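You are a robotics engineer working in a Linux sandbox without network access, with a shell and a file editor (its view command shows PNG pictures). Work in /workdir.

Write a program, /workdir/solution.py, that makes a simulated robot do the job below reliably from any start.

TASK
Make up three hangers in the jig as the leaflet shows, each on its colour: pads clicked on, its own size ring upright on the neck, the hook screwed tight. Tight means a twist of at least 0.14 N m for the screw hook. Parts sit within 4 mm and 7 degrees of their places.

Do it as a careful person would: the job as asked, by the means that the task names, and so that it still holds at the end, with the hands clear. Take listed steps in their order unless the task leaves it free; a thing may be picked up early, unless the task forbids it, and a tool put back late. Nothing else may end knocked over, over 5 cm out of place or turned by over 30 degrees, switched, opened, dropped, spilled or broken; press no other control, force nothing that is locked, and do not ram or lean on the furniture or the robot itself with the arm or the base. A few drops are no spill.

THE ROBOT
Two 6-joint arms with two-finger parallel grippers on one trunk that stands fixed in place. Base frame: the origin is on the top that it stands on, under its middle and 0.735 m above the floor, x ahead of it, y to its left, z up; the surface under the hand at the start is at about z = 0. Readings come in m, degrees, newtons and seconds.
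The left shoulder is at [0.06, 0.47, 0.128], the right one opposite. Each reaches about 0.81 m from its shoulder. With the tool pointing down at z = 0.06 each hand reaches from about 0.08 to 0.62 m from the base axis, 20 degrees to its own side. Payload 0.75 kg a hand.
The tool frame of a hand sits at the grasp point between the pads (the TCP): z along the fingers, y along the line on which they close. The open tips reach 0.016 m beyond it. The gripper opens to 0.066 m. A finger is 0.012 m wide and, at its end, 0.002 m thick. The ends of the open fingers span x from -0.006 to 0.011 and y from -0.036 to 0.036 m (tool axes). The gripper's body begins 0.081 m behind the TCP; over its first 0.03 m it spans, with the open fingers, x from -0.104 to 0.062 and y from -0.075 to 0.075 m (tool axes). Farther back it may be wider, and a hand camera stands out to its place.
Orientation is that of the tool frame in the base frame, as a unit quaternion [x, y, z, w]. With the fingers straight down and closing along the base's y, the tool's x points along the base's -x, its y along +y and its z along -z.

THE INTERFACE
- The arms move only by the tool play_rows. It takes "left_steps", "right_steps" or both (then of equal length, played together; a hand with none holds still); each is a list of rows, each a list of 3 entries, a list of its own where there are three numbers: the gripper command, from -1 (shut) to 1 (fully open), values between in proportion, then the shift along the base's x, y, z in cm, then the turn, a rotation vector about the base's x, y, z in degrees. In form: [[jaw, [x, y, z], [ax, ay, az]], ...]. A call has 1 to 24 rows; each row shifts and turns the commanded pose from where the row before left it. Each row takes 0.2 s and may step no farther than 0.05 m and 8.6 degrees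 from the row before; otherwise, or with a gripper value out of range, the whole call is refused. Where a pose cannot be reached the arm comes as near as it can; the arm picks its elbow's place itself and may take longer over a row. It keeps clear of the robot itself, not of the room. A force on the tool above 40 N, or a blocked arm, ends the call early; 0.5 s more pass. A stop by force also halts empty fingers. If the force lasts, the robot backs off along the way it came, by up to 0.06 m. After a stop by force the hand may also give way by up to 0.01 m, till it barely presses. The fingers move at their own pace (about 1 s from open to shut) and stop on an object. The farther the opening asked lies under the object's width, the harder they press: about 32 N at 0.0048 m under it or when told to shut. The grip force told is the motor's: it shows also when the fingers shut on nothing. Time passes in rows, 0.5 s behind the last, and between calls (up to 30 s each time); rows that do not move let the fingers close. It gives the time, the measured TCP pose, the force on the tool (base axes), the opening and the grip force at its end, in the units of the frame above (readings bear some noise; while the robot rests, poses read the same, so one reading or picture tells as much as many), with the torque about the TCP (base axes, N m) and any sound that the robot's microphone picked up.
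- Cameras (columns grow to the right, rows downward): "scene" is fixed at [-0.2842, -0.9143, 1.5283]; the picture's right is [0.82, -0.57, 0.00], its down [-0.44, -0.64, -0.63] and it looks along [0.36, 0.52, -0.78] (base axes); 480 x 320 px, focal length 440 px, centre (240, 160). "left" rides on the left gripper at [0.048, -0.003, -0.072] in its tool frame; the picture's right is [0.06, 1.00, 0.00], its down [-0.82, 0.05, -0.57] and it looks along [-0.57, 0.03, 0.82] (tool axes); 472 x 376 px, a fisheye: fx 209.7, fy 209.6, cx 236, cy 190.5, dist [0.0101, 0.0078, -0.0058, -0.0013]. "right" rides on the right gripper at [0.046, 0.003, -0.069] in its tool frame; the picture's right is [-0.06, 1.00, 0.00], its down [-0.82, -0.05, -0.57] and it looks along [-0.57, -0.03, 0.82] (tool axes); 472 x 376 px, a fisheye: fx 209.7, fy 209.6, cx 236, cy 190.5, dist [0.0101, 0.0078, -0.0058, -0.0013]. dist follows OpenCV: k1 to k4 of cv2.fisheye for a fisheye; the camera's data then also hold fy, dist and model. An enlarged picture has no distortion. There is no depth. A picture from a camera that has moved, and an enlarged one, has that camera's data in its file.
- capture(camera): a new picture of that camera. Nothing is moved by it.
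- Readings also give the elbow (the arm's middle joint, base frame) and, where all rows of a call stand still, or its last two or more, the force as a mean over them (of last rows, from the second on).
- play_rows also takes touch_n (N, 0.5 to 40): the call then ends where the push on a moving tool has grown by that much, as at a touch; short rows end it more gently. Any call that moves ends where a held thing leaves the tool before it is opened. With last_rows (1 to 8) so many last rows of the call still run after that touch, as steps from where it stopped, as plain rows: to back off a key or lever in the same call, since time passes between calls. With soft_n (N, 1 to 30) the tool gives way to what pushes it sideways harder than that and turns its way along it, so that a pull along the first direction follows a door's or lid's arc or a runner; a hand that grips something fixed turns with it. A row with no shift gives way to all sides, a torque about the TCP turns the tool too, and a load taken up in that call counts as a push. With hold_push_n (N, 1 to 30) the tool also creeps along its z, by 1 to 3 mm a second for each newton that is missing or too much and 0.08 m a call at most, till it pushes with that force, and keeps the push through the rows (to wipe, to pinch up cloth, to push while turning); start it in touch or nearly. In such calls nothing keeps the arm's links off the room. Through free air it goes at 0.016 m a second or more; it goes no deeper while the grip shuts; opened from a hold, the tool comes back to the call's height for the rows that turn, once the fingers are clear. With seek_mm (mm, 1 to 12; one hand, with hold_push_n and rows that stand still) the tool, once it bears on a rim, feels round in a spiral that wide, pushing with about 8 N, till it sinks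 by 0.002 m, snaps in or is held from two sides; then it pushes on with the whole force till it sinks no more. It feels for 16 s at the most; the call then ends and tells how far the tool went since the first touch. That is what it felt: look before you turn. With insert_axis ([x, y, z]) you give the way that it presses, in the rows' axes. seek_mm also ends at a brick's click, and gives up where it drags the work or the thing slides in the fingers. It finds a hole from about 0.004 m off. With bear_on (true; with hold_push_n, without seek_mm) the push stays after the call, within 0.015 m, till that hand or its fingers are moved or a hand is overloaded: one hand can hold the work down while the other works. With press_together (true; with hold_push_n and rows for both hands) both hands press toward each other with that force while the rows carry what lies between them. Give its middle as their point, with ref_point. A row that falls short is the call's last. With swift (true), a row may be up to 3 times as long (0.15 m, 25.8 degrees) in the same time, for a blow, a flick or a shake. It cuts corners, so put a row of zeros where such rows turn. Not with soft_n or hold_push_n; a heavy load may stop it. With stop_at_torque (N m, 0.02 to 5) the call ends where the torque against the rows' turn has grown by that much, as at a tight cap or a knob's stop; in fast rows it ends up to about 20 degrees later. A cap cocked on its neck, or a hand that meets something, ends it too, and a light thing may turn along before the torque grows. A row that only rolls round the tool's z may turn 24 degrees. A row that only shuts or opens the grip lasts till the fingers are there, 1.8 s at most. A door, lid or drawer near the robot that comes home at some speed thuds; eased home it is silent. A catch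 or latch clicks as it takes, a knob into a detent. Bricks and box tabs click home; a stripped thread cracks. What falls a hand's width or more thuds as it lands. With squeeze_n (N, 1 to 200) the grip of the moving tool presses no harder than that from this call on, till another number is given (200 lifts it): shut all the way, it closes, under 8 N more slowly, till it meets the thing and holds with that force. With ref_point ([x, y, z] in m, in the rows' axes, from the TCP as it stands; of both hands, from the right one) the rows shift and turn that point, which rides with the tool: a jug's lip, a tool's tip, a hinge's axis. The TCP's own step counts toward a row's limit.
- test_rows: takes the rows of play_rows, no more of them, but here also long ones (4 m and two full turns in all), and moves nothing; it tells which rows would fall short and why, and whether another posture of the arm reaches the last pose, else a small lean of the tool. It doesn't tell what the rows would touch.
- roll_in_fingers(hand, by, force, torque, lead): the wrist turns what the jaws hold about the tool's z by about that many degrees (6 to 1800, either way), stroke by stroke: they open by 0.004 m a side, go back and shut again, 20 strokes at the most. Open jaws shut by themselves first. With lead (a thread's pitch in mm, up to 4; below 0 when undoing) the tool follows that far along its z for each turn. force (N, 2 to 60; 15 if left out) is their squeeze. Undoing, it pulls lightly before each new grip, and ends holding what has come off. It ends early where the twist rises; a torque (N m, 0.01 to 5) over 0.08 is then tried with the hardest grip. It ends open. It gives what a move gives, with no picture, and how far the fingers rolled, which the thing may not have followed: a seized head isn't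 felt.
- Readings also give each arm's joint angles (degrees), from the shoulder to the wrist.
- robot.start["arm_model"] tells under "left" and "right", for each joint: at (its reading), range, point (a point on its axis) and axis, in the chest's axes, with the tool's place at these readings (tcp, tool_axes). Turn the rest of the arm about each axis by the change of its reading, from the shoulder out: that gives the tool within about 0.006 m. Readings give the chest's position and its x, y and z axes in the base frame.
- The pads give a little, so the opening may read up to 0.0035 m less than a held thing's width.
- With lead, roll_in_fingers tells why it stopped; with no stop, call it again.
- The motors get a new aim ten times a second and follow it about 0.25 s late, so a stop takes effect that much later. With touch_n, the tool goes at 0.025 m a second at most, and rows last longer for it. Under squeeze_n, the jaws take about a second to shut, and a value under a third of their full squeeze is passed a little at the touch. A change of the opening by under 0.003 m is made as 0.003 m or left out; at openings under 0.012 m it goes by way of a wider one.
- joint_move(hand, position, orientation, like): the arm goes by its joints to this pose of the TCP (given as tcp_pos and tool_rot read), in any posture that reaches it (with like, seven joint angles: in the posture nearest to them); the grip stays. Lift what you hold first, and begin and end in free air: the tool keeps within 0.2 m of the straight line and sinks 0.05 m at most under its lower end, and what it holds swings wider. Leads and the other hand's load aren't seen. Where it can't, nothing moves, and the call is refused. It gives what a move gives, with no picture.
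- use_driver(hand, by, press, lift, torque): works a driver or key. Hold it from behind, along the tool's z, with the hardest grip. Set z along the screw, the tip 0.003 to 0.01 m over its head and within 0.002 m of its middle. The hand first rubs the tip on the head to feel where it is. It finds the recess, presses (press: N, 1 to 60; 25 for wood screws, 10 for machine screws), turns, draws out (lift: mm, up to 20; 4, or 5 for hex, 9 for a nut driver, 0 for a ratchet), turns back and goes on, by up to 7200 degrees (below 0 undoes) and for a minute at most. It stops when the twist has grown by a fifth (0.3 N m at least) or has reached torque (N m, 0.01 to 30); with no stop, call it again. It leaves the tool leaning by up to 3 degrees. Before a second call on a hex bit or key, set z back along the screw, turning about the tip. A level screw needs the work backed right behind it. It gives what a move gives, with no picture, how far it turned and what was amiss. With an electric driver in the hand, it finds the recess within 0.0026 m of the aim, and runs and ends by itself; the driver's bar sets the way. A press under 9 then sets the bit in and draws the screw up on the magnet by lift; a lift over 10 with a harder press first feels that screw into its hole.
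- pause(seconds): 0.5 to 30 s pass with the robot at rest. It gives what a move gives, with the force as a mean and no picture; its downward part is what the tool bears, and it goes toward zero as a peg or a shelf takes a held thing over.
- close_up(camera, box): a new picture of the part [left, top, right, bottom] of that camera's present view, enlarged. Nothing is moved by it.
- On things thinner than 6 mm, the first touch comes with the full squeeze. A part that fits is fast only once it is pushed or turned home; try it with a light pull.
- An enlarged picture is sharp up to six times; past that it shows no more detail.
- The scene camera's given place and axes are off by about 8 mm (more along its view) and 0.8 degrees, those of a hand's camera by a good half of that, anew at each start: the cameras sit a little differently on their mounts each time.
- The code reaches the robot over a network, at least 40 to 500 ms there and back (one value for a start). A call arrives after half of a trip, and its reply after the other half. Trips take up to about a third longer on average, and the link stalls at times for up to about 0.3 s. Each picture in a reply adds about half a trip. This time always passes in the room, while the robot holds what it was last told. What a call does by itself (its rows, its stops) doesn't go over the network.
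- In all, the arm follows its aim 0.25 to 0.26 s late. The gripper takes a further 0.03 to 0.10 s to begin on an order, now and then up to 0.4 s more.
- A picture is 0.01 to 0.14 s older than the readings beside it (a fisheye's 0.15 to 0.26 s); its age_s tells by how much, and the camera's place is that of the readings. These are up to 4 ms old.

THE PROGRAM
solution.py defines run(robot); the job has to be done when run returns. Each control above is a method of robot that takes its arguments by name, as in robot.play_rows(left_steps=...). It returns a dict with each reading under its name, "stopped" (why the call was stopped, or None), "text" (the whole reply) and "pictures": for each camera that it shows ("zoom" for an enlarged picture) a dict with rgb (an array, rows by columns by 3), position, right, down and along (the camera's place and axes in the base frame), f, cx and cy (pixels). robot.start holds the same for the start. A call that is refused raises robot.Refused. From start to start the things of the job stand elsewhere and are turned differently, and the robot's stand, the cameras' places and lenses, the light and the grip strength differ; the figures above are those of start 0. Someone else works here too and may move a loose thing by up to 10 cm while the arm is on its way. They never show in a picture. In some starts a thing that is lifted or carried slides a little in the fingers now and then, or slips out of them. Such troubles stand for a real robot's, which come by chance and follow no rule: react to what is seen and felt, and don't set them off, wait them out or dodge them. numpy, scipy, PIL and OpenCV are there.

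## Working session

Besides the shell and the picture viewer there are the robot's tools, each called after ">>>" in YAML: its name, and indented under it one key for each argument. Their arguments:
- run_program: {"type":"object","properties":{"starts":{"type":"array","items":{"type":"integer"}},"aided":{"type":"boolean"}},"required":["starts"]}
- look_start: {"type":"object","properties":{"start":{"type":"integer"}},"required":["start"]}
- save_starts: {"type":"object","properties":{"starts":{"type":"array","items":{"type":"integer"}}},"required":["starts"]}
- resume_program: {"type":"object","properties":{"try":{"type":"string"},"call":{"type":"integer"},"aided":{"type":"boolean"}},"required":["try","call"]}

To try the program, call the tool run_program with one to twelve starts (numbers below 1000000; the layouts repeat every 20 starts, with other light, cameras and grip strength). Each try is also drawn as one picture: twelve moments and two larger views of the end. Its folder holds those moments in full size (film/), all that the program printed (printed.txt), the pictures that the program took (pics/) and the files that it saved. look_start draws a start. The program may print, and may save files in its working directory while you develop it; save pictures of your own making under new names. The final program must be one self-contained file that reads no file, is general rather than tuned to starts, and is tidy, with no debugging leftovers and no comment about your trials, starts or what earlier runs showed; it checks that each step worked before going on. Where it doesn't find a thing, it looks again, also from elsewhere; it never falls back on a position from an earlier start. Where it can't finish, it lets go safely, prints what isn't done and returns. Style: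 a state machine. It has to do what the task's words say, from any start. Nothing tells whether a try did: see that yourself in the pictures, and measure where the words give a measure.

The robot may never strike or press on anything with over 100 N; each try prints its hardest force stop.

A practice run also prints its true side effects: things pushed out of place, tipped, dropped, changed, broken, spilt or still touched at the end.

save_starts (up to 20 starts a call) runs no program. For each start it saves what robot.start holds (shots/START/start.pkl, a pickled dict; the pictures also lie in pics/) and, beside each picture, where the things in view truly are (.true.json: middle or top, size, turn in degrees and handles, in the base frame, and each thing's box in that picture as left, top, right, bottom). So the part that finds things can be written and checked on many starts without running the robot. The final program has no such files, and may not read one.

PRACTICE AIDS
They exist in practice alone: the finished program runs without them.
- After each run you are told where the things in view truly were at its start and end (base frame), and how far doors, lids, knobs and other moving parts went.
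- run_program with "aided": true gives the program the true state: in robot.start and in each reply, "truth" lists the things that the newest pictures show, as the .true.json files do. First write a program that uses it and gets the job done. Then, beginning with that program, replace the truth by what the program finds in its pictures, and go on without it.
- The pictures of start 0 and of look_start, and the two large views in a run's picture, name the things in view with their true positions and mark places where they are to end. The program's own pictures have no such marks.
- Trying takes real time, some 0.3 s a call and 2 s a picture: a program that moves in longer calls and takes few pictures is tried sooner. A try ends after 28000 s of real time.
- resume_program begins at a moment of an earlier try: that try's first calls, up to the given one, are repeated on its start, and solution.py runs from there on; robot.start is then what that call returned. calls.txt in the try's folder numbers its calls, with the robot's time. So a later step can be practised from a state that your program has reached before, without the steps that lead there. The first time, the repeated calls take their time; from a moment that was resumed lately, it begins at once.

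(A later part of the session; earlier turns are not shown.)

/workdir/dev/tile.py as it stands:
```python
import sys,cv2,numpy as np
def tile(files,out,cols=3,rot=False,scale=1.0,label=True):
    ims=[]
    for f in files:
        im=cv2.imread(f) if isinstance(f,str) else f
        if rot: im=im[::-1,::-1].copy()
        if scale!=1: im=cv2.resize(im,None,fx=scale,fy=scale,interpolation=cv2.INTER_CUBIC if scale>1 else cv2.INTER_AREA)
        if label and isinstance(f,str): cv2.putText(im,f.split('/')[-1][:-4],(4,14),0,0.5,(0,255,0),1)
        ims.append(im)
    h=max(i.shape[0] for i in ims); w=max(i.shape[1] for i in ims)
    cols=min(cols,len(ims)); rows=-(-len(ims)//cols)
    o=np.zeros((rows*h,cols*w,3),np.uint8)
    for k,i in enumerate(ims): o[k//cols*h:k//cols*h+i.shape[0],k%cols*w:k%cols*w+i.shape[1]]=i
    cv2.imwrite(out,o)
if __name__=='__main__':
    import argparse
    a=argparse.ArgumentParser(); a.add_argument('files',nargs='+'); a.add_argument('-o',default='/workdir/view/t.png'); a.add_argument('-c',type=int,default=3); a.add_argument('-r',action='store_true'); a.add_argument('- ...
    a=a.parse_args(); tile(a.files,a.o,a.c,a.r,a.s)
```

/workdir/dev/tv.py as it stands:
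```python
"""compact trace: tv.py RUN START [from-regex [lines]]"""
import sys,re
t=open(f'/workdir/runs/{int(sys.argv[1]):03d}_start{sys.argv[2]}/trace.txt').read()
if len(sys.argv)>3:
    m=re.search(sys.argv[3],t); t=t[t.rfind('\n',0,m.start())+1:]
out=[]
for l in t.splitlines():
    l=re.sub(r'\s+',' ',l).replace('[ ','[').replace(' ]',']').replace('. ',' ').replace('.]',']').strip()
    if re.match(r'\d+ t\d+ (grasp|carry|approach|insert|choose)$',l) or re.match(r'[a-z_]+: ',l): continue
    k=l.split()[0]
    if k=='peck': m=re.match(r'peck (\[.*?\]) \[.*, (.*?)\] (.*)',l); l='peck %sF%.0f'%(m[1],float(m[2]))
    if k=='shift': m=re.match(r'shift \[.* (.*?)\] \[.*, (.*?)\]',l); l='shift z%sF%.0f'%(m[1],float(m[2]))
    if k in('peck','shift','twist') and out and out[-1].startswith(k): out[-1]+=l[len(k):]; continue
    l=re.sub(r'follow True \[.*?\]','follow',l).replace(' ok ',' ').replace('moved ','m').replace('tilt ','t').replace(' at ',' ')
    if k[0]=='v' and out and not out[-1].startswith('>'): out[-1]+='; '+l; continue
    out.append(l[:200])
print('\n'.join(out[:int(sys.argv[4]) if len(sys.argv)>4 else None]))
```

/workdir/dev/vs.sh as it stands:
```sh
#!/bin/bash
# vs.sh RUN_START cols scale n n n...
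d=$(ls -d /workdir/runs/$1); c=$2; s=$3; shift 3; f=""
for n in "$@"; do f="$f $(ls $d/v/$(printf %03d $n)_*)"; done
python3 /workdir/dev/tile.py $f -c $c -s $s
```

>>> run_program:
  starts: [21,22,23,24,25,28,30,35]

```text
start 21: the program ran to its end; ended at 554 s after 431 calls; force stops 0; side effects: none; picture: runs/033_start21/film.png
truly, at the start (base frame, m): yellow hanger middle [0.37, 0.317, 0.055], turned 0.0 degrees; yellow size ring middle [0.41, -0.17, 0.019], turned -126.0 degrees; red hanger middle [0.364, 0.457, 0.051], turned 163.0 degrees; red size ring middle [0.427, -0.371, 0.019], turned -71.0 degrees; blue hanger middle [0.37, 0.255, 0.055], turned 0.0 degrees; blue size ring middle [0.219, -0.064, 0.019], turned 66.0 degrees; screw hook middle [0.211, -0.117, 0.013], turned 31.0 degrees; shoulder pad middle [0.211, 0.008, 0.022], turned -146.0 degrees; screw hook middle [0.394, -0.221, 0.018], turned 9.0 degrees; shoulder pad middle [0.196, -0.365, 0.017], turned 78.0 degrees; shoulder pad middle [0.219, -0.232, 0.022], turned -127.0 degrees; screw hook middle [0.484, -0.366, 0.013], turned -141.0 degrees; shoulder pad middle [0.35, -0.302, 0.022], turned -40.0 degrees; shoulder pad middle [0.351, -0.378, 0.022], turned 102.0 degrees; hanger jig middle [0.37, 0.04, 0.027], turned -90.0 degrees; black work board middle [0.37, 0.04, 0.013], turned -90.0 degrees
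truly, at the end (base frame, m): yellow hanger middle [0.291, 0.041, 0.075], turned -90.0 degrees; yellow size ring middle [0.41, -0.17, 0.019], turned -126.0 degrees; red hanger middle [0.371, 0.041, 0.075], turned -90.0 degrees; red size ring middle [0.427, -0.371, 0.019], turned -71.0 degrees; blue hanger middle [0.451, 0.041, 0.075], turned 90.0 degrees; blue size ring middle [0.219, -0.064, 0.019], turned 66.0 degrees; screw hook middle [0.211, -0.117, 0.013], turned 31.0 degrees; shoulder pad middle [0.371, -0.073, 0.059], turned 90.0 degrees; shoulder pad middle [0.451, 0.155, 0.059], turned -90.0 degrees; screw hook middle [0.394, -0.22, 0.018], turned 9.0 degrees; shoulder pad middle [0.291, -0.073, 0.059], turned 90.0 degrees; shoulder pad middle [0.451, -0.073, 0.059], turned 90.0 degrees; screw hook middle [0.484, -0.366, 0.013], turned -141.0 degrees; shoulder pad middle [0.371, 0.155, 0.059], turned -90.0 degrees; shoulder pad middle [0.291, 0.155, 0.059], turned -90.0 degrees; yellow rain smock middle [0.401, -0.635, 0.034], its own corners (two of the hem, then the upper outer ends) [[0.368, -0.644, 0.006], [0.352, -0.66, 0.007], [0.397, -0.745, 0.005], [0.321, -0.544, 0.005]], the middle of its top edge [0.539, -0.67, 0.005], 25% lying open

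start 22: the program ran to its end; ended at 675 s after 545 calls; force stops 1, the hardest at 42 N; side effects: hanger blue pad0 is still touched; picture: runs/033_start22/film.png
truly, at the start (base frame, m): yellow hanger middle [0.37, 0.367, 0.055], turned 0.0 degrees; yellow size ring middle [0.267, -0.168, 0.019], turned -102.0 degrees; red hanger middle [0.364, 0.46, 0.055], turned -177.0 degrees; red size ring middle [0.194, -0.227, 0.013], turned 153.0 degrees; blue hanger middle [0.37, 0.305, 0.055], turned 0.0 degrees; blue size ring middle [0.363, -0.121, 0.019], turned 115.0 degrees; screw hook middle [0.496, -0.225, 0.018], turned -93.0 degrees; shoulder pad middle [0.308, -0.296, 0.022], turned 175.0 degrees; shoulder pad middle [0.522, 0.089, 0.022], turned -103.0 degrees; screw hook middle [0.421, -0.267, 0.018], turned -179.0 degrees; shoulder pad middle [0.196, -0.054, 0.019], turned -149.0 degrees; shoulder pad middle [0.299, -0.109, 0.022], turned 51.0 degrees; screw hook middle [0.478, -0.331, 0.012], turned -155.0 degrees; shoulder pad middle [0.216, -0.285, 0.022], turned 107.0 degrees; shoulder pad middle [0.196, -0.164, 0.017], turned 80.0 degrees; hanger jig middle [0.37, 0.09, 0.027], turned -90.0 degrees
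truly, at the end (base frame, m): yellow hanger middle [0.291, 0.089, 0.075], turned -90.0 degrees; yellow size ring middle [0.267, -0.168, 0.019], turned -102.0 degrees; red hanger middle [0.371, 0.09, 0.075], turned -90.0 degrees; red size ring middle [0.194, -0.227, 0.013], turned 154.0 degrees; blue hanger middle [0.451, 0.09, 0.075], turned 90.0 degrees; blue size ring middle [0.363, -0.121, 0.019], turned 115.0 degrees; screw hook middle [0.496, -0.225, 0.018], turned -93.0 degrees; shoulder pad middle [0.456, -0.013, 0.064], turned 91.0 degrees; shoulder pad middle [0.451, 0.204, 0.059], turned -90.0 degrees; screw hook middle [0.421, -0.267, 0.018], turned -179.0 degrees; shoulder pad middle [0.371, 0.204, 0.059], turned -90.0 degrees; shoulder pad middle [0.299, -0.109, 0.022], turned 51.0 degrees; screw hook middle [0.478, -0.331, 0.012], turned -156.0 degrees; shoulder pad middle [0.452, -0.021, 0.084], turned -89.0 degrees; shoulder pad middle [0.291, 0.203, 0.059], turned 90.0 degrees; hanger jig middle [0.371, 0.09, 0.027], turned -90.0 degrees

start 23: the program ran to its end; ended at 1172 s after 790 calls; force stops 0; side effects: none; picture: runs/033_start23/film.png
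truly, at the start (base frame, m): yellow hanger middle [0.37, 0.267, 0.055], turned 0.0 degrees; yellow size ring middle [0.353, -0.244, 0.019], turned 82.0 degrees; red hanger middle [0.355, 0.404, 0.051], turned -166.0 degrees; red size ring middle [0.187, -0.002, 0.013], turned -81.0 degrees; blue hanger middle [0.37, 0.205, 0.055], turned 0.0 degrees; blue size ring middle [0.446, -0.209, 0.019], turned -54.0 degrees; screw hook middle [0.233, -0.113, 0.018], turned -25.0 degrees; shoulder pad middle [0.206, -0.217, 0.022], turned 70.0 degrees; shoulder pad middle [0.545, -0.427, 0.017], turned -85.0 degrees; screw hook middle [0.456, -0.33, 0.018], turned -65.0 degrees; shoulder pad middle [0.251, -0.352, 0.022], turned -60.0 degrees; shoulder pad middle [0.396, -0.308, 0.022], turned 21.0 degrees; screw hook middle [0.516, -0.356, 0.018], turned 20.0 degrees; shoulder pad middle [0.252, -0.427, 0.022], turned -145.0 degrees; shoulder pad middle [0.391, -0.397, 0.022], turned 70.0 degrees; hanger jig middle [0.37, -0.01, 0.027], turned -90.0 degrees
truly, at the end (base frame, m): yellow hanger middle [0.291, -0.009, 0.075], turned -90.0 degrees; yellow size ring middle [0.292, -0.009, 0.111], turned -63.0 degrees; red hanger middle [0.371, -0.01, 0.075], turned -90.0 degrees; red size ring middle [0.371, -0.01, 0.111], turned 114.0 degrees; blue hanger middle [0.451, -0.009, 0.075], turned -90.0 degrees; screw hook middle [0.526, 0.005, 0.017], turned 99.0 degrees; shoulder pad middle [0.451, -0.123, 0.059], turned -90.0 degrees; shoulder pad middle [0.291, -0.123, 0.059], turned -91.0 degrees; screw hook middle [0.557, 0.042, 0.02], turned 152.0 degrees; shoulder pad middle [0.291, 0.105, 0.059], turned 90.0 degrees; shoulder pad middle [0.451, 0.105, 0.059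], turned 90.0 degrees; screw hook middle [0.547, 0.051, 0.01], turned 176.0 degrees; shoulder pad middle [0.371, -0.124, 0.059], turned 90.0 degrees; shoulder pad middle [0.371, 0.104, 0.059], turned -90.0 degrees; hanger leaflet middle [0.672, -0.039, 0.133], turned -91.0 degrees; hanger jig middle [0.371, -0.01, 0.027], turned -90.0 degrees

start 24: the program ran to its end; ended at 1204 s after 766 calls; force stops 0; side effects: none; picture: runs/033_start24/film.png
truly, at the start (base frame, m): yellow hanger middle [0.37, 0.367, 0.055], turned 0.0 degrees; yellow size ring middle [0.187, -0.194, 0.013], turned 91.0 degrees; red hanger middle [0.328, 0.509, 0.051], turned -149.0 degrees; red size ring middle [0.548, -0.216, 0.008], turned 162.0 degrees; blue hanger middle [0.37, 0.305, 0.055], turned 0.0 degrees; blue size ring middle [0.321, -0.246, 0.019], turned 100.0 degrees; screw hook middle [0.201, -0.045, 0.012], turned 163.0 degrees; shoulder pad middle [0.447, -0.131, 0.022], turned -53.0 degrees; shoulder pad middle [0.361, -0.136, 0.022], turned -19.0 degrees; screw hook middle [0.506, -0.334, 0.014], turned -57.0 degrees; shoulder pad middle [0.393, -0.319, 0.022], turned -51.0 degrees; shoulder pad middle [0.274, -0.12, 0.022], turned -94.0 degrees; screw hook middle [0.427, -0.247, 0.018], turned 169.0 degrees; shoulder pad middle [0.241, -0.286, 0.022], turned 73.0 degrees; shoulder pad middle [0.318, -0.339, 0.017], turned 30.0 degrees; hanger jig middle [0.37, 0.09, 0.027], turned -90.0 degrees
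truly, at the end (base frame, m): yellow hanger middle [0.291, 0.09, 0.075], turned -90.0 degrees; yellow size ring middle [0.291, 0.09, 0.111], turned -82.0 degrees; red hanger middle [0.371, 0.091, 0.075], turned -90.0 degrees; red size ring middle [0.37, 0.091, 0.111], turned -141.0 degrees; blue hanger middle [0.451, 0.091, 0.075], turned 90.0 degrees; blue size ring middle [0.451, 0.091, 0.111], turned 23.0 degrees; screw hook middle [0.529, 0.108, 0.013], turned 112.0 degrees; shoulder pad middle [0.37, -0.023, 0.059], turned 90.0 degrees; shoulder pad middle [0.371, 0.205, 0.059], turned 90.0 degrees; screw hook middle [0.371, 0.091, 0.15], turned 31.0 degrees; shoulder pad middle [0.291, 0.204, 0.059], turned -90.0 degrees; shoulder pad middle [0.451, 0.205, 0.059], turned -90.0 degrees; screw hook middle [0.451, 0.091, 0.15], turned 88.0 degrees; shoulder pad middle [0.451, -0.023, 0.059], turned -90.0 degrees; shoulder pad middle [0.291, -0.024, 0.059], turned -90.0 degrees; hanger jig middle [0.371, 0.09, 0.027], turned -90.0 degrees

start 25: the program ran to its end; ended at 1434 s after 870 calls; force stops 0; side effects: none; picture: runs/033_start25/film.png
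truly, at the start (base frame, m): yellow hanger middle [0.37, 0.317, 0.055], turned 0.0 degrees; yellow size ring middle [0.244, -0.389, 0.014], turned -123.0 degrees; red hanger middle [0.455, 0.374, 0.054], turned 1.0 degrees; red size ring middle [0.311, -0.339, 0.019], turned 151.0 degrees; blue hanger middle [0.37, 0.255, 0.055], turned 0.0 degrees; blue size ring middle [0.351, -0.158, 0.019], turned -140.0 degrees; screw hook middle [0.533, -0.111, 0.012], turned -34.0 degrees; shoulder pad middle [0.263, -0.222, 0.022], turned 71.0 degrees; shoulder pad middle [0.192, -0.205, 0.017], turned -85.0 degrees; screw hook middle [0.52, -0.309, 0.017], turned 31.0 degrees; shoulder pad middle [0.188, -0.347, 0.016], turned 94.0 degrees; shoulder pad middle [0.364, -0.242, 0.022], turned 123.0 degrees; screw hook middle [0.508, -0.369, 0.014], turned 34.0 degrees; shoulder pad middle [0.327, -0.401, 0.016], turned -170.0 degrees; shoulder pad middle [0.438, -0.386, 0.017], turned 13.0 degrees; hanger jig middle [0.37, 0.04, 0.027], turned -90.0 degrees
truly, at the end (base frame, m): yellow hanger middle [0.291, 0.042, 0.075], turned -90.0 degrees; yellow size ring middle [0.291, 0.042, 0.111], turned 113.0 degrees; red hanger middle [0.371, 0.042, 0.075], turned 90.0 degrees; red size ring middle [0.371, 0.041, 0.111], turned 63.0 degrees; blue hanger middle [0.451, 0.042, 0.075], turned -90.0 degrees; blue size ring middle [0.451, 0.041, 0.111], turned -177.0 degrees; screw hook middle [0.524, 0.053, 0.02], turned 96.0 degrees; shoulder pad middle [0.371, 0.156, 0.059], turned -90.0 degrees; shoulder pad middle [0.291, 0.156, 0.059], turned 90.0 degrees; screw hook middle [0.451, 0.041, 0.15], turned 88.0 degrees; shoulder pad middle [0.37, -0.072, 0.059], turned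 -90.0 degrees; shoulder pad middle [0.451, 0.156, 0.059], turned 90.0 degrees; screw hook middle [0.371, 0.042, 0.15], turned 89.0 degrees; shoulder pad middle [0.291, -0.072, 0.059], turned 90.0 degrees; shoulder pad middle [0.45, -0.072, 0.059], turned -90.0 degrees; hanger jig middle [0.371, 0.041, 0.027], turned -90.0 degrees

start 28: the program ran to its end; ended at 1292 s after 840 calls; force stops 0; side effects: none; picture: runs/033_start28/film.png
truly, at the start (base frame, m): yellow hanger middle [0.37, 0.367, 0.055], turned 0.0 degrees; yellow size ring middle [0.296, -0.327, 0.019], turned -29.0 degrees; red hanger middle [0.37, 0.429, 0.055], turned 0.0 degrees; red size ring middle [0.201, -0.331, 0.014], turned -39.0 degrees; blue hanger middle [0.37, 0.305, 0.055], turned 0.0 degrees; blue size ring middle [0.543, -0.205, 0.014], turned -63.0 degrees; screw hook middle [0.521, 0.055, 0.013], turned -115.0 degrees; shoulder pad middle [0.215, 0.153, 0.022], turned 79.0 degrees; shoulder pad middle [0.358, -0.345, 0.017], turned -146.0 degrees; screw hook middle [0.373, -0.255, 0.018], turned -117.0 degrees; shoulder pad middle [0.434, -0.344, 0.017], turned 168.0 degrees; shoulder pad middle [0.188, -0.015, 0.017], turned 63.0 degrees; screw hook middle [0.506, -0.288, 0.018], turned -45.0 degrees; shoulder pad middle [0.314, -0.262, 0.022], turned -37.0 degrees; shoulder pad middle [0.196, -0.245, 0.018], turned 171.0 degrees; hanger jig middle [0.37, 0.09, 0.027], turned -90.0 degrees
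truly, at the end (base frame, m): yellow hanger middle [0.291, 0.09, 0.075], turned -90.0 degrees; yellow size ring middle [0.29, 0.09, 0.111], turned -89.0 degrees; red hanger middle [0.371, 0.091, 0.075], turned 90.0 degrees; red size ring middle [0.371, 0.092, 0.111], turned 131.0 degrees; blue hanger middle [0.451, 0.09, 0.075], turned 90.0 degrees; blue size ring middle [0.451, 0.089, 0.111], turned -58.0 degrees; screw hook middle [0.451, 0.09, 0.15], turned 87.0 degrees; shoulder pad middle [0.452, 0.204, 0.059], turned 90.0 degrees; shoulder pad middle [0.292, 0.204, 0.059], turned 90.0 degrees; screw hook middle [0.371, 0.091, 0.15], turned 88.0 degrees; shoulder pad middle [0.291, -0.024, 0.059], turned -90.0 degrees; shoulder pad middle [0.371, 0.205, 0.059], turned 90.0 degrees; screw hook middle [0.291, 0.09, 0.15], turned 88.0 degrees; shoulder pad middle [0.371, -0.023, 0.059], turned 90.0 degrees; shoulder pad middle [0.451, -0.024, 0.059], turned 90.0 degrees; yellow rain smock middle [0.401, -0.585, 0.034], its own corners (two of the hem, then the upper outer ends) [[0.368, -0.594, 0.006], [0.352, -0.61, 0.007], [0.397, -0.695, 0.005], [0.321, -0.495, 0.005]], the middle of its top edge [0.539, -0.62, 0.005], 25% lying open

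start 30: the program ran to its end; ended at 1282 s after 875 calls; force stops 0; side effects: none; picture: runs/033_start30/film.png
truly, at the start (base frame, m): yellow hanger middle [0.351, 0.39, 0.055], turned 178.0 degrees; yellow size ring middle [0.496, -0.308, 0.019], turned -71.0 degrees; red hanger middle [0.356, 0.515, 0.051], turned 156.0 degrees; red size ring middle [0.313, -0.221, 0.019], turned 145.0 degrees; blue hanger middle [0.37, 0.305, 0.055], turned 0.0 degrees; blue size ring middle [0.362, -0.252, 0.019], turned 89.0 degrees; screw hook middle [0.193, -0.22, 0.013], turned -118.0 degrees; shoulder pad middle [0.221, -0.347, 0.017], turned -24.0 degrees; shoulder pad middle [0.21, 0.055, 0.022], turned 8.0 degrees; screw hook middle [0.352, -0.335, 0.013], turned 6.0 degrees; shoulder pad middle [0.521, 0.006, 0.022], turned -71.0 degrees; shoulder pad middle [0.209, -0.038, 0.022], turned -144.0 degrees; screw hook middle [0.296, -0.128, 0.018], turned -51.0 degrees; shoulder pad middle [0.468, -0.103, 0.022], turned -163.0 degrees; shoulder pad middle [0.241, -0.143, 0.022], turned -87.0 degrees; yellow rain smock middle [0.401, -0.585, 0.034], its own corners (two of the hem, then the upper outer ends) [[0.368, -0.594, 0.006], [0.352, -0.61, 0.007], [0.397, -0.695, 0.005], [0.321, -0.495, 0.005]], the middle of its top edge [0.539, -0.62, 0.005], 25% lying open
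truly, at the end (base frame, m): yellow hanger middle [0.291, 0.09, 0.075], turned 90.0 degrees; yellow size ring middle [0.291, 0.089, 0.111], turned -94.0 degrees; red hanger middle [0.371, 0.09, 0.075], turned -90.0 degrees; red size ring middle [0.37, 0.09, 0.111], turned -88.0 degrees; blue hanger middle [0.451, 0.091, 0.075], turned 90.0 degrees; blue size ring middle [0.452, 0.091, 0.111], turned -167.0 degrees; screw hook middle [0.291, 0.09, 0.156], turned 91.0 degrees; shoulder pad middle [0.291, -0.024, 0.059], turned 90.0 degrees; shoulder pad middle [0.451, 0.205, 0.059], turned -90.0 degrees; screw hook middle [0.451, 0.091, 0.15], turned 90.0 degrees; shoulder pad middle [0.291, 0.204, 0.059], turned 90.0 degrees; shoulder pad middle [0.371, 0.204, 0.059], turned 90.0 degrees; screw hook middle [0.371, 0.09, 0.15], turned 89.0 degrees; shoulder pad middle [0.371, -0.024, 0.059], turned -90.0 degrees; shoulder pad middle [0.451, -0.023, 0.059], turned 90.0 degrees; hanger jig middle [0.371, 0.09, 0.027], turned -90.0 degrees

start 35: the program ran to its end; ended at 942 s after 629 calls; force stops 0; side effects: none; picture: runs/033_start35/film.png
truly, at the start (base frame, m): yellow hanger middle [0.37, 0.267, 0.055], turned 0.0 degrees; yellow size ring middle [0.544, -0.257, 0.014], turned -134.0 degrees; red hanger middle [0.37, 0.329, 0.055], turned 0.0 degrees; red size ring middle [0.511, -0.064, 0.019], turned -35.0 degrees; blue hanger middle [0.316, 0.175, 0.055], turned -6.0 degrees; blue size ring middle [0.356, -0.457, 0.008], turned -109.0 degrees; screw hook middle [0.254, -0.324, 0.018], turned -75.0 degrees; shoulder pad middle [0.255, -0.22, 0.022], turned -90.0 degrees; shoulder pad middle [0.211, -0.104, 0.022],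 turned 104.0 degrees; screw hook middle [0.485, -0.293, 0.056], turned -55.0 degrees; shoulder pad middle [0.195, -0.282, 0.017], turned -123.0 degrees; shoulder pad middle [0.45, -0.374, 0.022], turned 89.0 degrees; screw hook middle [0.323, -0.21, 0.018], turned 146.0 degrees; shoulder pad middle [0.25, -0.417, 0.022], turned 76.0 degrees; shoulder pad middle [0.365, -0.366, 0.022], turned -15.0 degrees; hanger jig middle [0.37, -0.01, 0.027], turned -90.0 degrees
truly, at the end (base frame, m): yellow hanger middle [0.289, -0.009, 0.075], turned -90.0 degrees; yellow size ring middle [0.29, -0.009, 0.111], turned -120.0 degrees; red hanger middle [0.369, -0.01, 0.075], turned 90.0 degrees; red size ring middle [0.369, -0.011, 0.111], turned -96.0 degrees; blue hanger middle [0.451, -0.005, 0.082], turned -92.0 degrees; blue size ring middle [0.45, -0.008, 0.117], turned 44.0 degrees; screw hook middle [0.251, -0.324, 0.018], turned -76.0 degrees; shoulder pad middle [0.289, 0.105, 0.059], turned 90.0 degrees; shoulder pad middle [0.455, 0.109, 0.071], turned 88.0 degrees; screw hook middle [0.448, -0.009, 0.157], turned -89.0 degrees; shoulder pad middle [0.368, -0.124, 0.059], turned -90.0 degrees; shoulder pad middle [0.288, -0.123, 0.059], turned 89.0 degrees; screw hook middle [0.32, -0.21, 0.018], turned 146.0 degrees; shoulder pad middle [0.448, -0.118, 0.06], turned -92.0 degrees; shoulder pad middle [0.37, 0.104, 0.059], turned -90.0 degrees; hanger jig middle [0.369, -0.011, 0.027], turned -90.0 degrees
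```

```bash
cd /workdir; for s in 21 22 23 24 25 28 30 35; do echo "== $s"; grep -E -B1 "TROUBLE" runs/033_start$s/trace.txt | grep -v '^--' | cut -c1-130 | paste - - | sed 's/  */ /g'; tail -2 runs/033_start$s/trace.txt | cut -c1-150; done
```

```text
== 21
422 t542 approach	 TROUBLE there is no clear way
424 t547 approach	 TROUBLE there is no clear way
426 t549 approach	 TROUBLE there is no clear way
428 t551 approach	 TROUBLE there is no clear way
430 t553 approach	 TROUBLE there is no clear way
Not done: ring of the yellow hanger, hook of the yellow hanger, ring of the red hanger, hook of the red hanger, ring of the blue hanger, hook of the b
END t554 calls 431 cpu 26 troubles 5
== 22
 shift [ 115. -107.6 60.5] [-1.9, -2.6, -0.3]	 TROUBLE the pad did not click
 v81 pad NO 0.55/103 at [ 83.3 -111.2 63.5] tilt 2 moved 3.0/5	 TROUBLE the a pad of the blue hanger is not where it was put
 v148 follow True [80.2 -0.2 31. ] lean 0.0	 TROUBLE something is in the way of the a pad of the blue hanger
 v155 follow True [80. -0.1 31. ] lean 0.0	 TROUBLE something is in the way of the a pad of the blue hanger
 v160 follow True [80.3 -0.1 31. ] lean 0.0	 TROUBLE something is in the way of the a pad of the blue hanger
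Not done: ring of the yellow hanger, hook of the yellow hanger, a pad of the yellow hanger, ring of the red hanger, hook of the red hanger, a pad of t
END t675 calls 545 cpu 55 troubles 5
== 23
 peck [1.4 1.6 7.5] [0.4, 0.2, 15.4] 0.0332	 TROUBLE something is in the way of the a pad of the blue hanger
 v135 hook NO 0.07/294 at [ 77.8 -0.6 148.4] tilt 3 moved 3.4/19	 TROUBLE the hook of the blue hanger is not where it was put
 v159 hook NO 0.05/255 at [ 83.4 -2.2 146.5] tilt 2 moved 3.6/36	 TROUBLE the hook of the blue hanger is not where it was put
 v179 hook NO 0.06/263 at [ 80.5 -2.8 150.5] tilt 4 moved 4.6/147	 TROUBLE the hook of the blue hanger is not where it was put
790 t1171 choose	 TROUBLE there is no way to fetch the hook of the blue hanger
Not done: hook of the yellow hanger, hook of the red hanger, hook of the blue hanger
END t1171 calls 790 cpu 90 troubles 5
== 24
 v124 hook NO 0.09/280 at [ 82.3 -2.9 145.8] tilt 1 moved 4.5/24	 TROUBLE the hook of the blue hanger is not where it was put
763 t1196 choose	 TROUBLE there is no way to fetch the hook of the yellow hanger
764 t1199 choose	 TROUBLE there is no way to fetch the hook of the yellow hanger
765 t1202 choose	 TROUBLE there is no way to fetch the hook of the yellow hanger
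766 t1204 choose	 TROUBLE there is no way to fetch the hook of the yellow hanger
Not done: hook of the yellow hanger
END t1204 calls 766 cpu 57 troubles 5
== 25
 v122 follow False [79.9 0.6 31. ] lean 0.0	 TROUBLE the way is out of reach
512 t761 carry	 TROUBLE there is no clear way
 peck [ 0.9 -0.6 11.9] [-0.5, -0.2, 7.1] 0.0182	 TROUBLE the hook does not enter
869 t1430 choose	 TROUBLE there is no way to fetch the hook of the yellow hanger
870 t1434 choose	 TROUBLE there is no way to fetch the hook of the yellow hanger
Not done: hook of the yellow hanger
END t1434 calls 870 cpu 53 troubles 5
== 28
All three hangers are made up.
END t1292 calls 840 cpu 42 troubles 0
== 30
855 t1262 screw	 TROUBLE there is no clear way
859 t1266 screw	 TROUBLE there is no clear way
864 t1271 screw	 TROUBLE there is no clear way
869 t1276 screw	 TROUBLE there is no clear way
874 t1281 screw	 TROUBLE there is no clear way
Not done: hook of the yellow hanger
END t1282 calls 875 cpu 76 troubles 5
== 35
 v56 follow True [-79.7 0.4 31.1] lean 0.0	 TROUBLE something is in the way of the a pad of the yellow hanger
446 t621 grasp	 TROUBLE the ring is not in the fingers
 v128 hook ok 0.51/318 at [ 78. 1.7 150.3] tilt 3 moved 7.4/11	 TROUBLE the hook of the blue hanger is off by 7.8 mm and 3 degrees
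626 t939 straighten	 TROUBLE the hanger cannot be got at
 v132 hook ok 0.51/321 at [ 77.8 1.8 150.8] tilt 3 moved 0.7/0	 TROUBLE the hook of the blue hanger is off by 9.9 mm and 6 degrees
Not done: hook of the yellow hanger, hook of the red hanger, hook of the blue hanger
END t941 calls 629 cpu 36 troubles 5
```

```bash
cd /workdir; python3 dev/tv.py 33 23 '> hook of' | grep -E "^(>|peck|!|twist)|loo|follow" | cut -c1-330 | head -24; for s in 24 25 28 30 35; do echo == $s; python3 dev/tv.py 33 $s '> hook of' | grep -E "^(>|peck)" | cut -c1-300| sed 's/ cost.* from/ from/'; done
```

```text
> hook of the blue hanger right cost 8.4 final from [144 -339 18] lean 41 cpu 0
v121 hook 0.58/185 [143.4 -339.3 18] t96 m0.3/5; v122 hook 0.61/123 [143.1 -340.4 53.2] t93 m2.4/8; v123 hook 0.41/127 [77.7 1.4 176.1] t3 m1.3/5; v124 hook 0.49/128 [75.8 1.6 173.7] t7 m7.2/25; v125 follow lean 0.0
peck [2.4 1.2 9.2]F9
533 t768 check; v126 follow lean 0.0; v127 hook NO 0.17/162 [83 0.7 150.1] t1 m3.0/158; v128 follow lean 0.1; v129 hook NO 0.19/252 [82.4 -0.2 148.3] t3 m2.4/80; v130 follow lean 0.0; v131 hook NO 0.18/246 [79.6 2.4 144.6] t3 m5.2/38; v132 follow lean 2.0; v133 hook NO 0.07/308 [77.3 -3.3 147.3] t3 m4.2/162; v134 follow lean 0.0
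554 t802 survey; v136 follow lean 0.0; v137 hook NO 0.17/239 [80.9 0.1 140] t8 m9.2/142; v138 hook NO 0.38/265 [177.6 66.3 14] t80 m1.8/1; v139 hook NO 0.37/250 [177.2 66 14.6] t79 m5.8/10; v140 hook NO 0.09/299 [177.8 46.5 22.9] t96 m6.7/8; v141 hook NO 0.36/243 [178.4 68.2 13.5] t81 m3.4/3; v142 hook NO 0.31/244 [178 67.9 14.9
> hook of the blue hanger right cost 10.7 final from [92 -318 18] lean 27 cpu 0
bearings False 0.0; v147 hook NO 0.25/165 [78.2 2.7 179.2] t1 m0.8/3; v148 hook 0.44/158 [81.1 1.9 179.6] t25 m11.8/8; v149 follow False [79.9 0.4 31] lean 0.0
peck [0.4 1 3]F1
! 598 heard: thud
599 t868 check; v150 follow lean 0.0; v151 hook NO 0.27/210 [77.9 1.8 147.6] t3 m4.2/37; v152 follow lean 0.0; v153 hook NO 0.18/311 [80.3 3.3 149.9] t1 m3.4/6; v154 follow lean 0.0; v155 hook NO 0.16/220 [80.9 0.4 144.9] t3 m4.5/31; v156 follow lean 1.9; v157 hook NO 0.06/310 [77.3 -2.6 147.2] t2 m3.3/160; v158 follow lean 1.9;
620 t901 survey; v160 follow lean 0.0; v161 hook NO 0.05/132 [78.2 64.7 51.8] t59 m101.1/146; v162 hook NO 0.13/251 [171.7 27.8 19.6] t92 m15.3/22; v163 hook 0.50/241 [185.2 46.7 16.2] t72 m9.0/9
> hook of the blue hanger left cost 9.5 final from [185 47 16] lean 24 cpu 0
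> hook of the blue hanger right cost 10.8 final from [-133 -96 18] lean 27 cpu 0
v165 hook 0.49/191 [-134.2 -96.7 18.4] t96 m1.3/2; v166 hook 0.78/111 [-131.9 -96.5 52.7] t97 m0.9/3; v167 hook 0.49/111 [81.3 -0.4 181.7] t0 m0.4/1; v168 hook 0.57/105 [70.8 -0.9 184.4] t9 m7.2/22; v169 follow False [79.9 0.2 31] lean 0.0
peck [1.2 -0.7 2]F3
663 t972 check; v170 follow False [79.9 0.2 31] lean 0.0; v171 hook NO 0.14/157 [79.4 -0.6 150.9] t1 m2.2/59; v172 follow lean 0.1; v173 hook NO 0.19/304 [81.4 2.8 149.3] t2 m2.8/22; v174 follow lean 0.0; v175 hook NO 0.16/260 [80.2 3.1 144.8] t0 m5.4/4; v176 follow lean 0.0; v177 hook NO 0.10/315 [82.7 -2.5 150.3] t4 m2.4/26; v
685 t1008 survey; v180 follow lean 0.0; v181 hook NO 0.16/252 [81.1 4.2 139.7] t3 m9.8/144; v182 hook NO 0.37/297 [171.9 43.2 22.3] t77 m7.5/5; v183 hook NO 0.16/261 [182.1 28.5 18.5] t81 m17.4/31; v184 hook NO 0.35/254 [149.5 12.6 22] t87 m2.3/19; v185 hook NO 0.05/222 [179 27.8 14.6] t91 m17.0/18; v186 hook NO 0.30/258 [148.7 
> hook of the blue hanger left cost 10.3 final from [187 34 25] lean 26 cpu 0
> hook of the blue hanger left cost 12.6 final from [184 46 20] lean 25 cpu 0
== 24
> hook of the blue hanger left from [-171 -141 11] lean 37 cpu 1
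peck [-0.3 -0 2.6]F3
> hook of the blue hanger right from [54 -344 18] lean 9 cpu 1
> hook of the blue hanger left from [-222 0 9] lean 44 cpu 0
peck [-0.1 -0.1 6]F5
> hook of the red hanger right from [142 -420 16] lean 38 cpu 0
peck [1.9 0.1 6.2]F6
== 25
> hook of the blue hanger right from [167 -145 12] lean 15 cpu 1
> hook of the blue hanger right from [146 -344 18] lean 16 cpu 2
> hook of the blue hanger left from [-222 0 9] lean 44 cpu 0
> hook of the blue hanger left from [-223 -2 7] lean 51 cpu 1
> hook of the blue hanger left from [0 240 20] lean 44 cpu 0
peck [1 -0.4 6.1]F5
> hook of the red hanger right from [134 -404 15] lean 41 cpu 0
peck [0.6 -0.1 12.5]F9 [2 -1.1 12.5]F10 [2.1 -1 12.3]F8 [-0.1 0.4 12.3]F8 [0.9 -2.3 12.5]F8; v149 hook 0.60/245 [1.1 -1.4 175.8] t1 m0.2/1; v150 follow lean 0.0 [0 -0.5 12.3]F9 [-0.1 -0.9 12.2]F9 [0.6 1.3 12.3]F8 [0.8 -1.5 12.1]F8 [0.5 -0.3 12.1]F7; v151 hook 0.58/247 [-1.4 0.7 176] t1 m0.2/1; v152 
> hook of the red hanger right from [-60 -230 20] lean 44 cpu 0
peck [0.6 1.1 11.9]F8 [1.4 0.8 11.8]F8 [2.4 1.9 11.8]F8 [0.7 1.6 11.7]F7 [0.5 0.2 11.5]F8; v167 hook 0.63/249 [0.5 2 176.5] t2 m0.4/3; v168 follow lean 0.1 [1.3 1.4 11.9]F8 [0.1 0.1 11.9]F8 [0 -0.1 5.7]F5
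== 28
> hook of the blue hanger left from [-222 90 9] lean 44 cpu 0
peck [0.1 -0.3 6]F4
> hook of the red hanger right from [7 -348 22] lean 34 cpu 0
peck [6 -0.1 5.4]F9
> hook of the yellow hanger right from [141 -374 18] lean 11 cpu 2
> hook of the yellow hanger left from [-222 0 9] lean 35 cpu 0
peck [-0.3 -0.2 5.4]F4
== 30
> hook of the blue hanger right from [-19 -421 19] lean 10 cpu 1
> hook of the blue hanger left from [-222 -90 9] lean 57 cpu 0
peck [1.1 -0.8 5.7]F7
> hook of the red hanger right from [-70 -212 18] lean 33 cpu 0
peck [2.8 -1.6 11.7]F9 [0.9 0.1 4.5]F5
> hook of the yellow hanger right from [-171 -313 15] lean 62 cpu 0
peck [1.4 -1 5.5]F6
== 35
> hook of the blue hanger right from [113 -282 52] lean 55 cpu 0
peck [0.4 0.1 6.1]F7
```

```bash
cd /workdir; python3 dev/tv.py 33 24 '> hook of' 3 | cut -c1-400; bash dev/vs.sh 033_start23 4 0.8 122 123 124 125 147 148 167 168
```

```text
> hook of the blue hanger left cost 8.7 final from [-171 -141 11] lean 37 cpu 1
v109 hook 0.71/185 [-170.1 -141.5 11.4] t87 m1.6/2; v110 hook NO 0.05/123 [-168.5 -138.7 44.5] t86 m0.7/4; v111 hook NO 0.26/144 [-164.4 -131.3 49.8] t101 m12.0/16
bearings False 0.0
```

View /workdir/view/t.png

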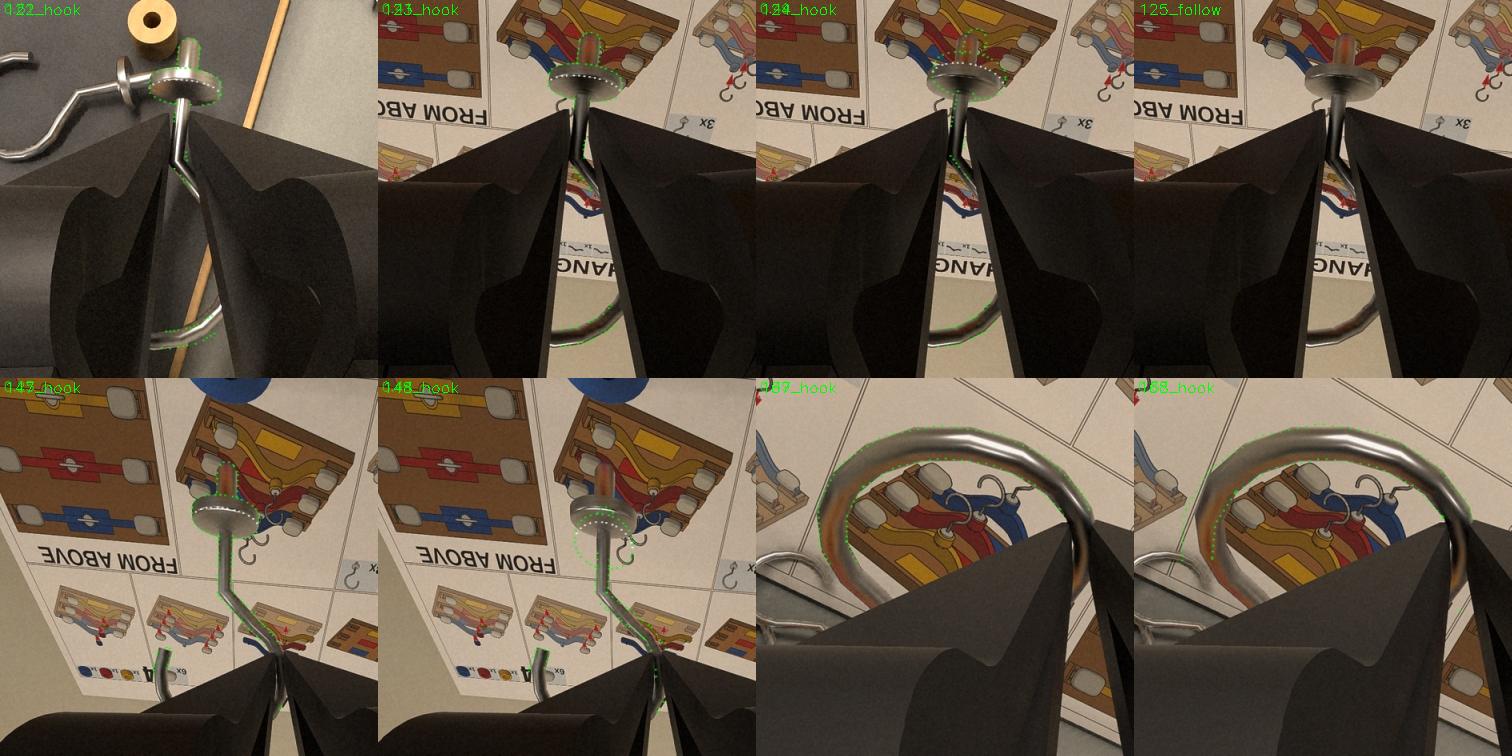

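```bash
cd /workdir; python3 dev/tv.py 33 25 '> hook of the red' 4 | cut -c1-900; bash dev/vs.sh 033_start25 3 1 146 147 148 149 150 168
```

```text
> hook of the red hanger right cost 5.4 final from [134 -404 15] lean 41 cpu 0
v144 hook 0.57/278 [134.5 -402.8 15.1] t104 m1.0/2; v145 hook 0.76/248 [131.6 -404.6 49.8] t104 m0.6/3; v146 hook 0.50/248 [-2.5 3.3 177.6] t1 m0.4/4; v147 hook 0.42/248 [-2.5 3.4 177.5] t1 m2.4/31; v148 follow lean 0.1
peck [0.6 -0.1 12.5]F9 [2 -1.1 12.5]F10 [2.1 -1 12.3]F8 [-0.1 0.4 12.3]F8 [0.9 -2.3 12.5]F8; v149 hook 0.60/245 [1.1 -1.4 175.8] t1 m0.2/1; v150 follow lean 0.0 [0 -0.5 12.3]F9 [-0.1 -0.9 12.2]F9 [0.6 1.3 12.3]F8 [0.8 -1.5 12.1]F8 [0.5 -0.3 12.1]F7; v151 hook 0.58/247 [-1.4 0.7 176] t1 m0.2/1; v152 hook 0.52/246 [-1.3 0.7 176] t1 m2.1/30; v153 follow lean 0.0 [1.2 -0.4 12.4]F8 [1.9 -0.4 12.4]F10 [-1 0.6 12.1]F8 [-0.7 -1.7 12.4]F9 [0.7 -1.5 12.1]F9; v154 hook 0.58/247 [-0.9 -0.9 175.3] t1 m0.2/0; v155 hook 0.55/247 [-0.9 -0.9 175.3] t1 m2.1/30; v156 follow lean 0.0 [-0.9 -1.7 12.3]F8 [0.2 -0.4 12.1]F8 [1.4 -2.7 12]F8 [-0.1 -1.5 12.1]F8 [0.9 -1.6 12.2]F8; v157 hook 0.55/249 [-0.7 -1 175.9] t0 m0.3/0; v158 hook 0.50/250 [-0.8 -1 175.9] t0 m2.1/30; v159 follow lean 0.0 [1.3 -0.2 12.1]F8 [-1.5 0.5 12]F9 [-1 -3.3 12]F9 [0.9 -0.9 12.1]F10 [-2 -1.4 12.2]F9; v160 hook 0.60/249 [-3 0.7 176.8] t1 m
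TROUBLE the hook does not enter
```

View /workdir/view/t.png

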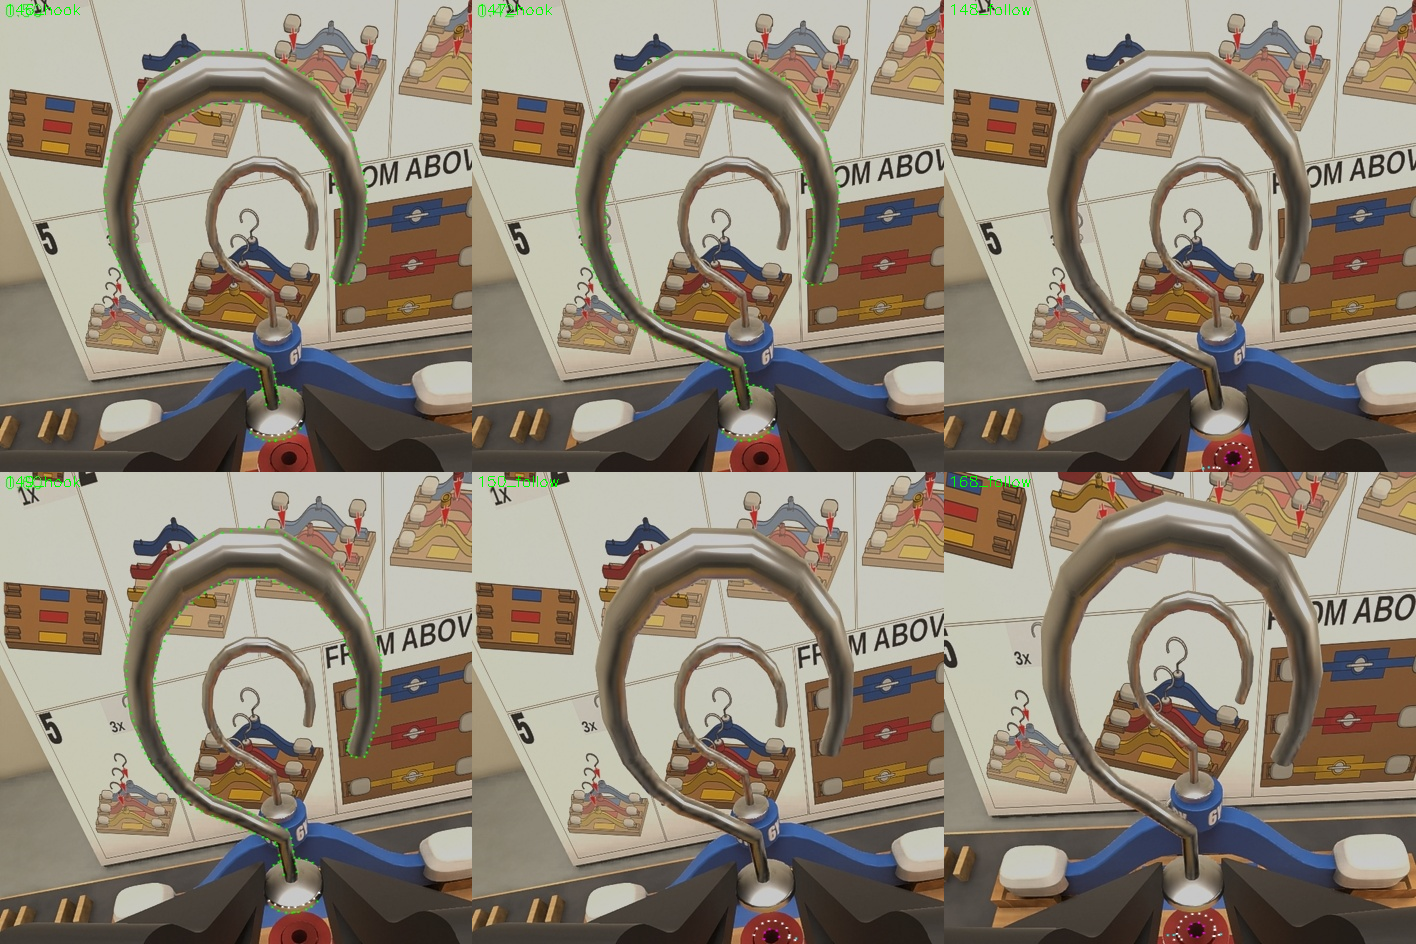

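```bash
cd /workdir; python3 dev/tv.py 33 35 '> hook of' 14 | cut -c1-500; python3 dev/tv.py 33 35 'v56 follow' 12 | cut -c1-300;  bash dev/vs.sh 033_start35 4 0.8 55 56 124 125 126 127 128 131
```

```text
> hook of the blue hanger right cost 6.1 final from [113 -282 52] lean 55 cpu 0
v119 hook 0.40/304 [114.3 -282.8 49] t0 m3.3/1; v120 hook 0.59/184 [115.7 -284.1 82.2] t2 m0.5/3; v121 hook 0.57/187 [80.1 1.9 179.1] t1 m0.6/1; v122 hook 0.61/186 [80.3 1.9 179.1] t1 m1.8/29; v123 follow lean 0.2
peck [0.4 0.1 6.1]F7
538 t746 check; v124 follow lean 0.1; v125 hook 0.62/285 [77.2 -0.5 149.7] t1 m2.1/5
540 t746 screw; v126 follow lean 2.8
twist -52>136 False 0.0051 -49>140 False 0.0048 -46>142 False 0.0048 -43>144 False 0.0048 -41>146 False 0.0054 -39>148 False 0.0051 -38>150 False 0.0048 -36>151 False 0.0051 -34>153 False 0.0045 -32>155 False 0.0045 -30>157 False 0.0051
! 612 stopped in row 10 (right hand): the torque grew by the amount asked; the commanded pose is now the measured one
! 616 stopped in row 1 (right hand): the held thing left the tool; the commanded pose is now the measured one
twist -28>151 True 0.006
621 t937 check; v127 follow lean 0.1; v128 hook 0.51/318 [78 1.7 150.3] t3 m7.4/11
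TROUBLE the hook of the blue hanger is off by 7.8 mm and 3 degrees
623 t937 recover
624 t939 check; v129 follow lean 3.7; v130 hook 0.55/321 [77.8 1.7 150.8] t3 m5.4/4
626 t939 straighten
v56 follow lean 0.0
TROUBLE something is in the way of the a pad of the yellow hanger
245 t350 recover
245 t350 unload
249 t360 put_down; v57 pad 0.88/98 [39.7 -250.7 46.6] t1 m0.2/0
> a pad of the yellow hanger right cost 5.4 final from [40 -250 21] lean 20 cpu 0
v58 pad 0.96/113 [40.3 -248.1 21.1] t0 m1.9/1; v59 pad 0.87/97 [40.3 -247.5 55.9] t0 m0.4/1; v60 pad 0.68/97 [-77.9 114.5 90.5] t0 m0.0/0; v61 pad 0.68/98 [-77.9 114.5 90.5] t0 m2.2/30; v62 follow lean 0.0
peck [-0.4 0.5 1.7]F3
shift z53.5F11
273 t391 check; v63 follow lean 0.1; v64 pad 0.94/118 [-79.3 113.8 59.4] t0 m1.4/0
275 t391 press
shift z73.3F3 z70.7F12
```

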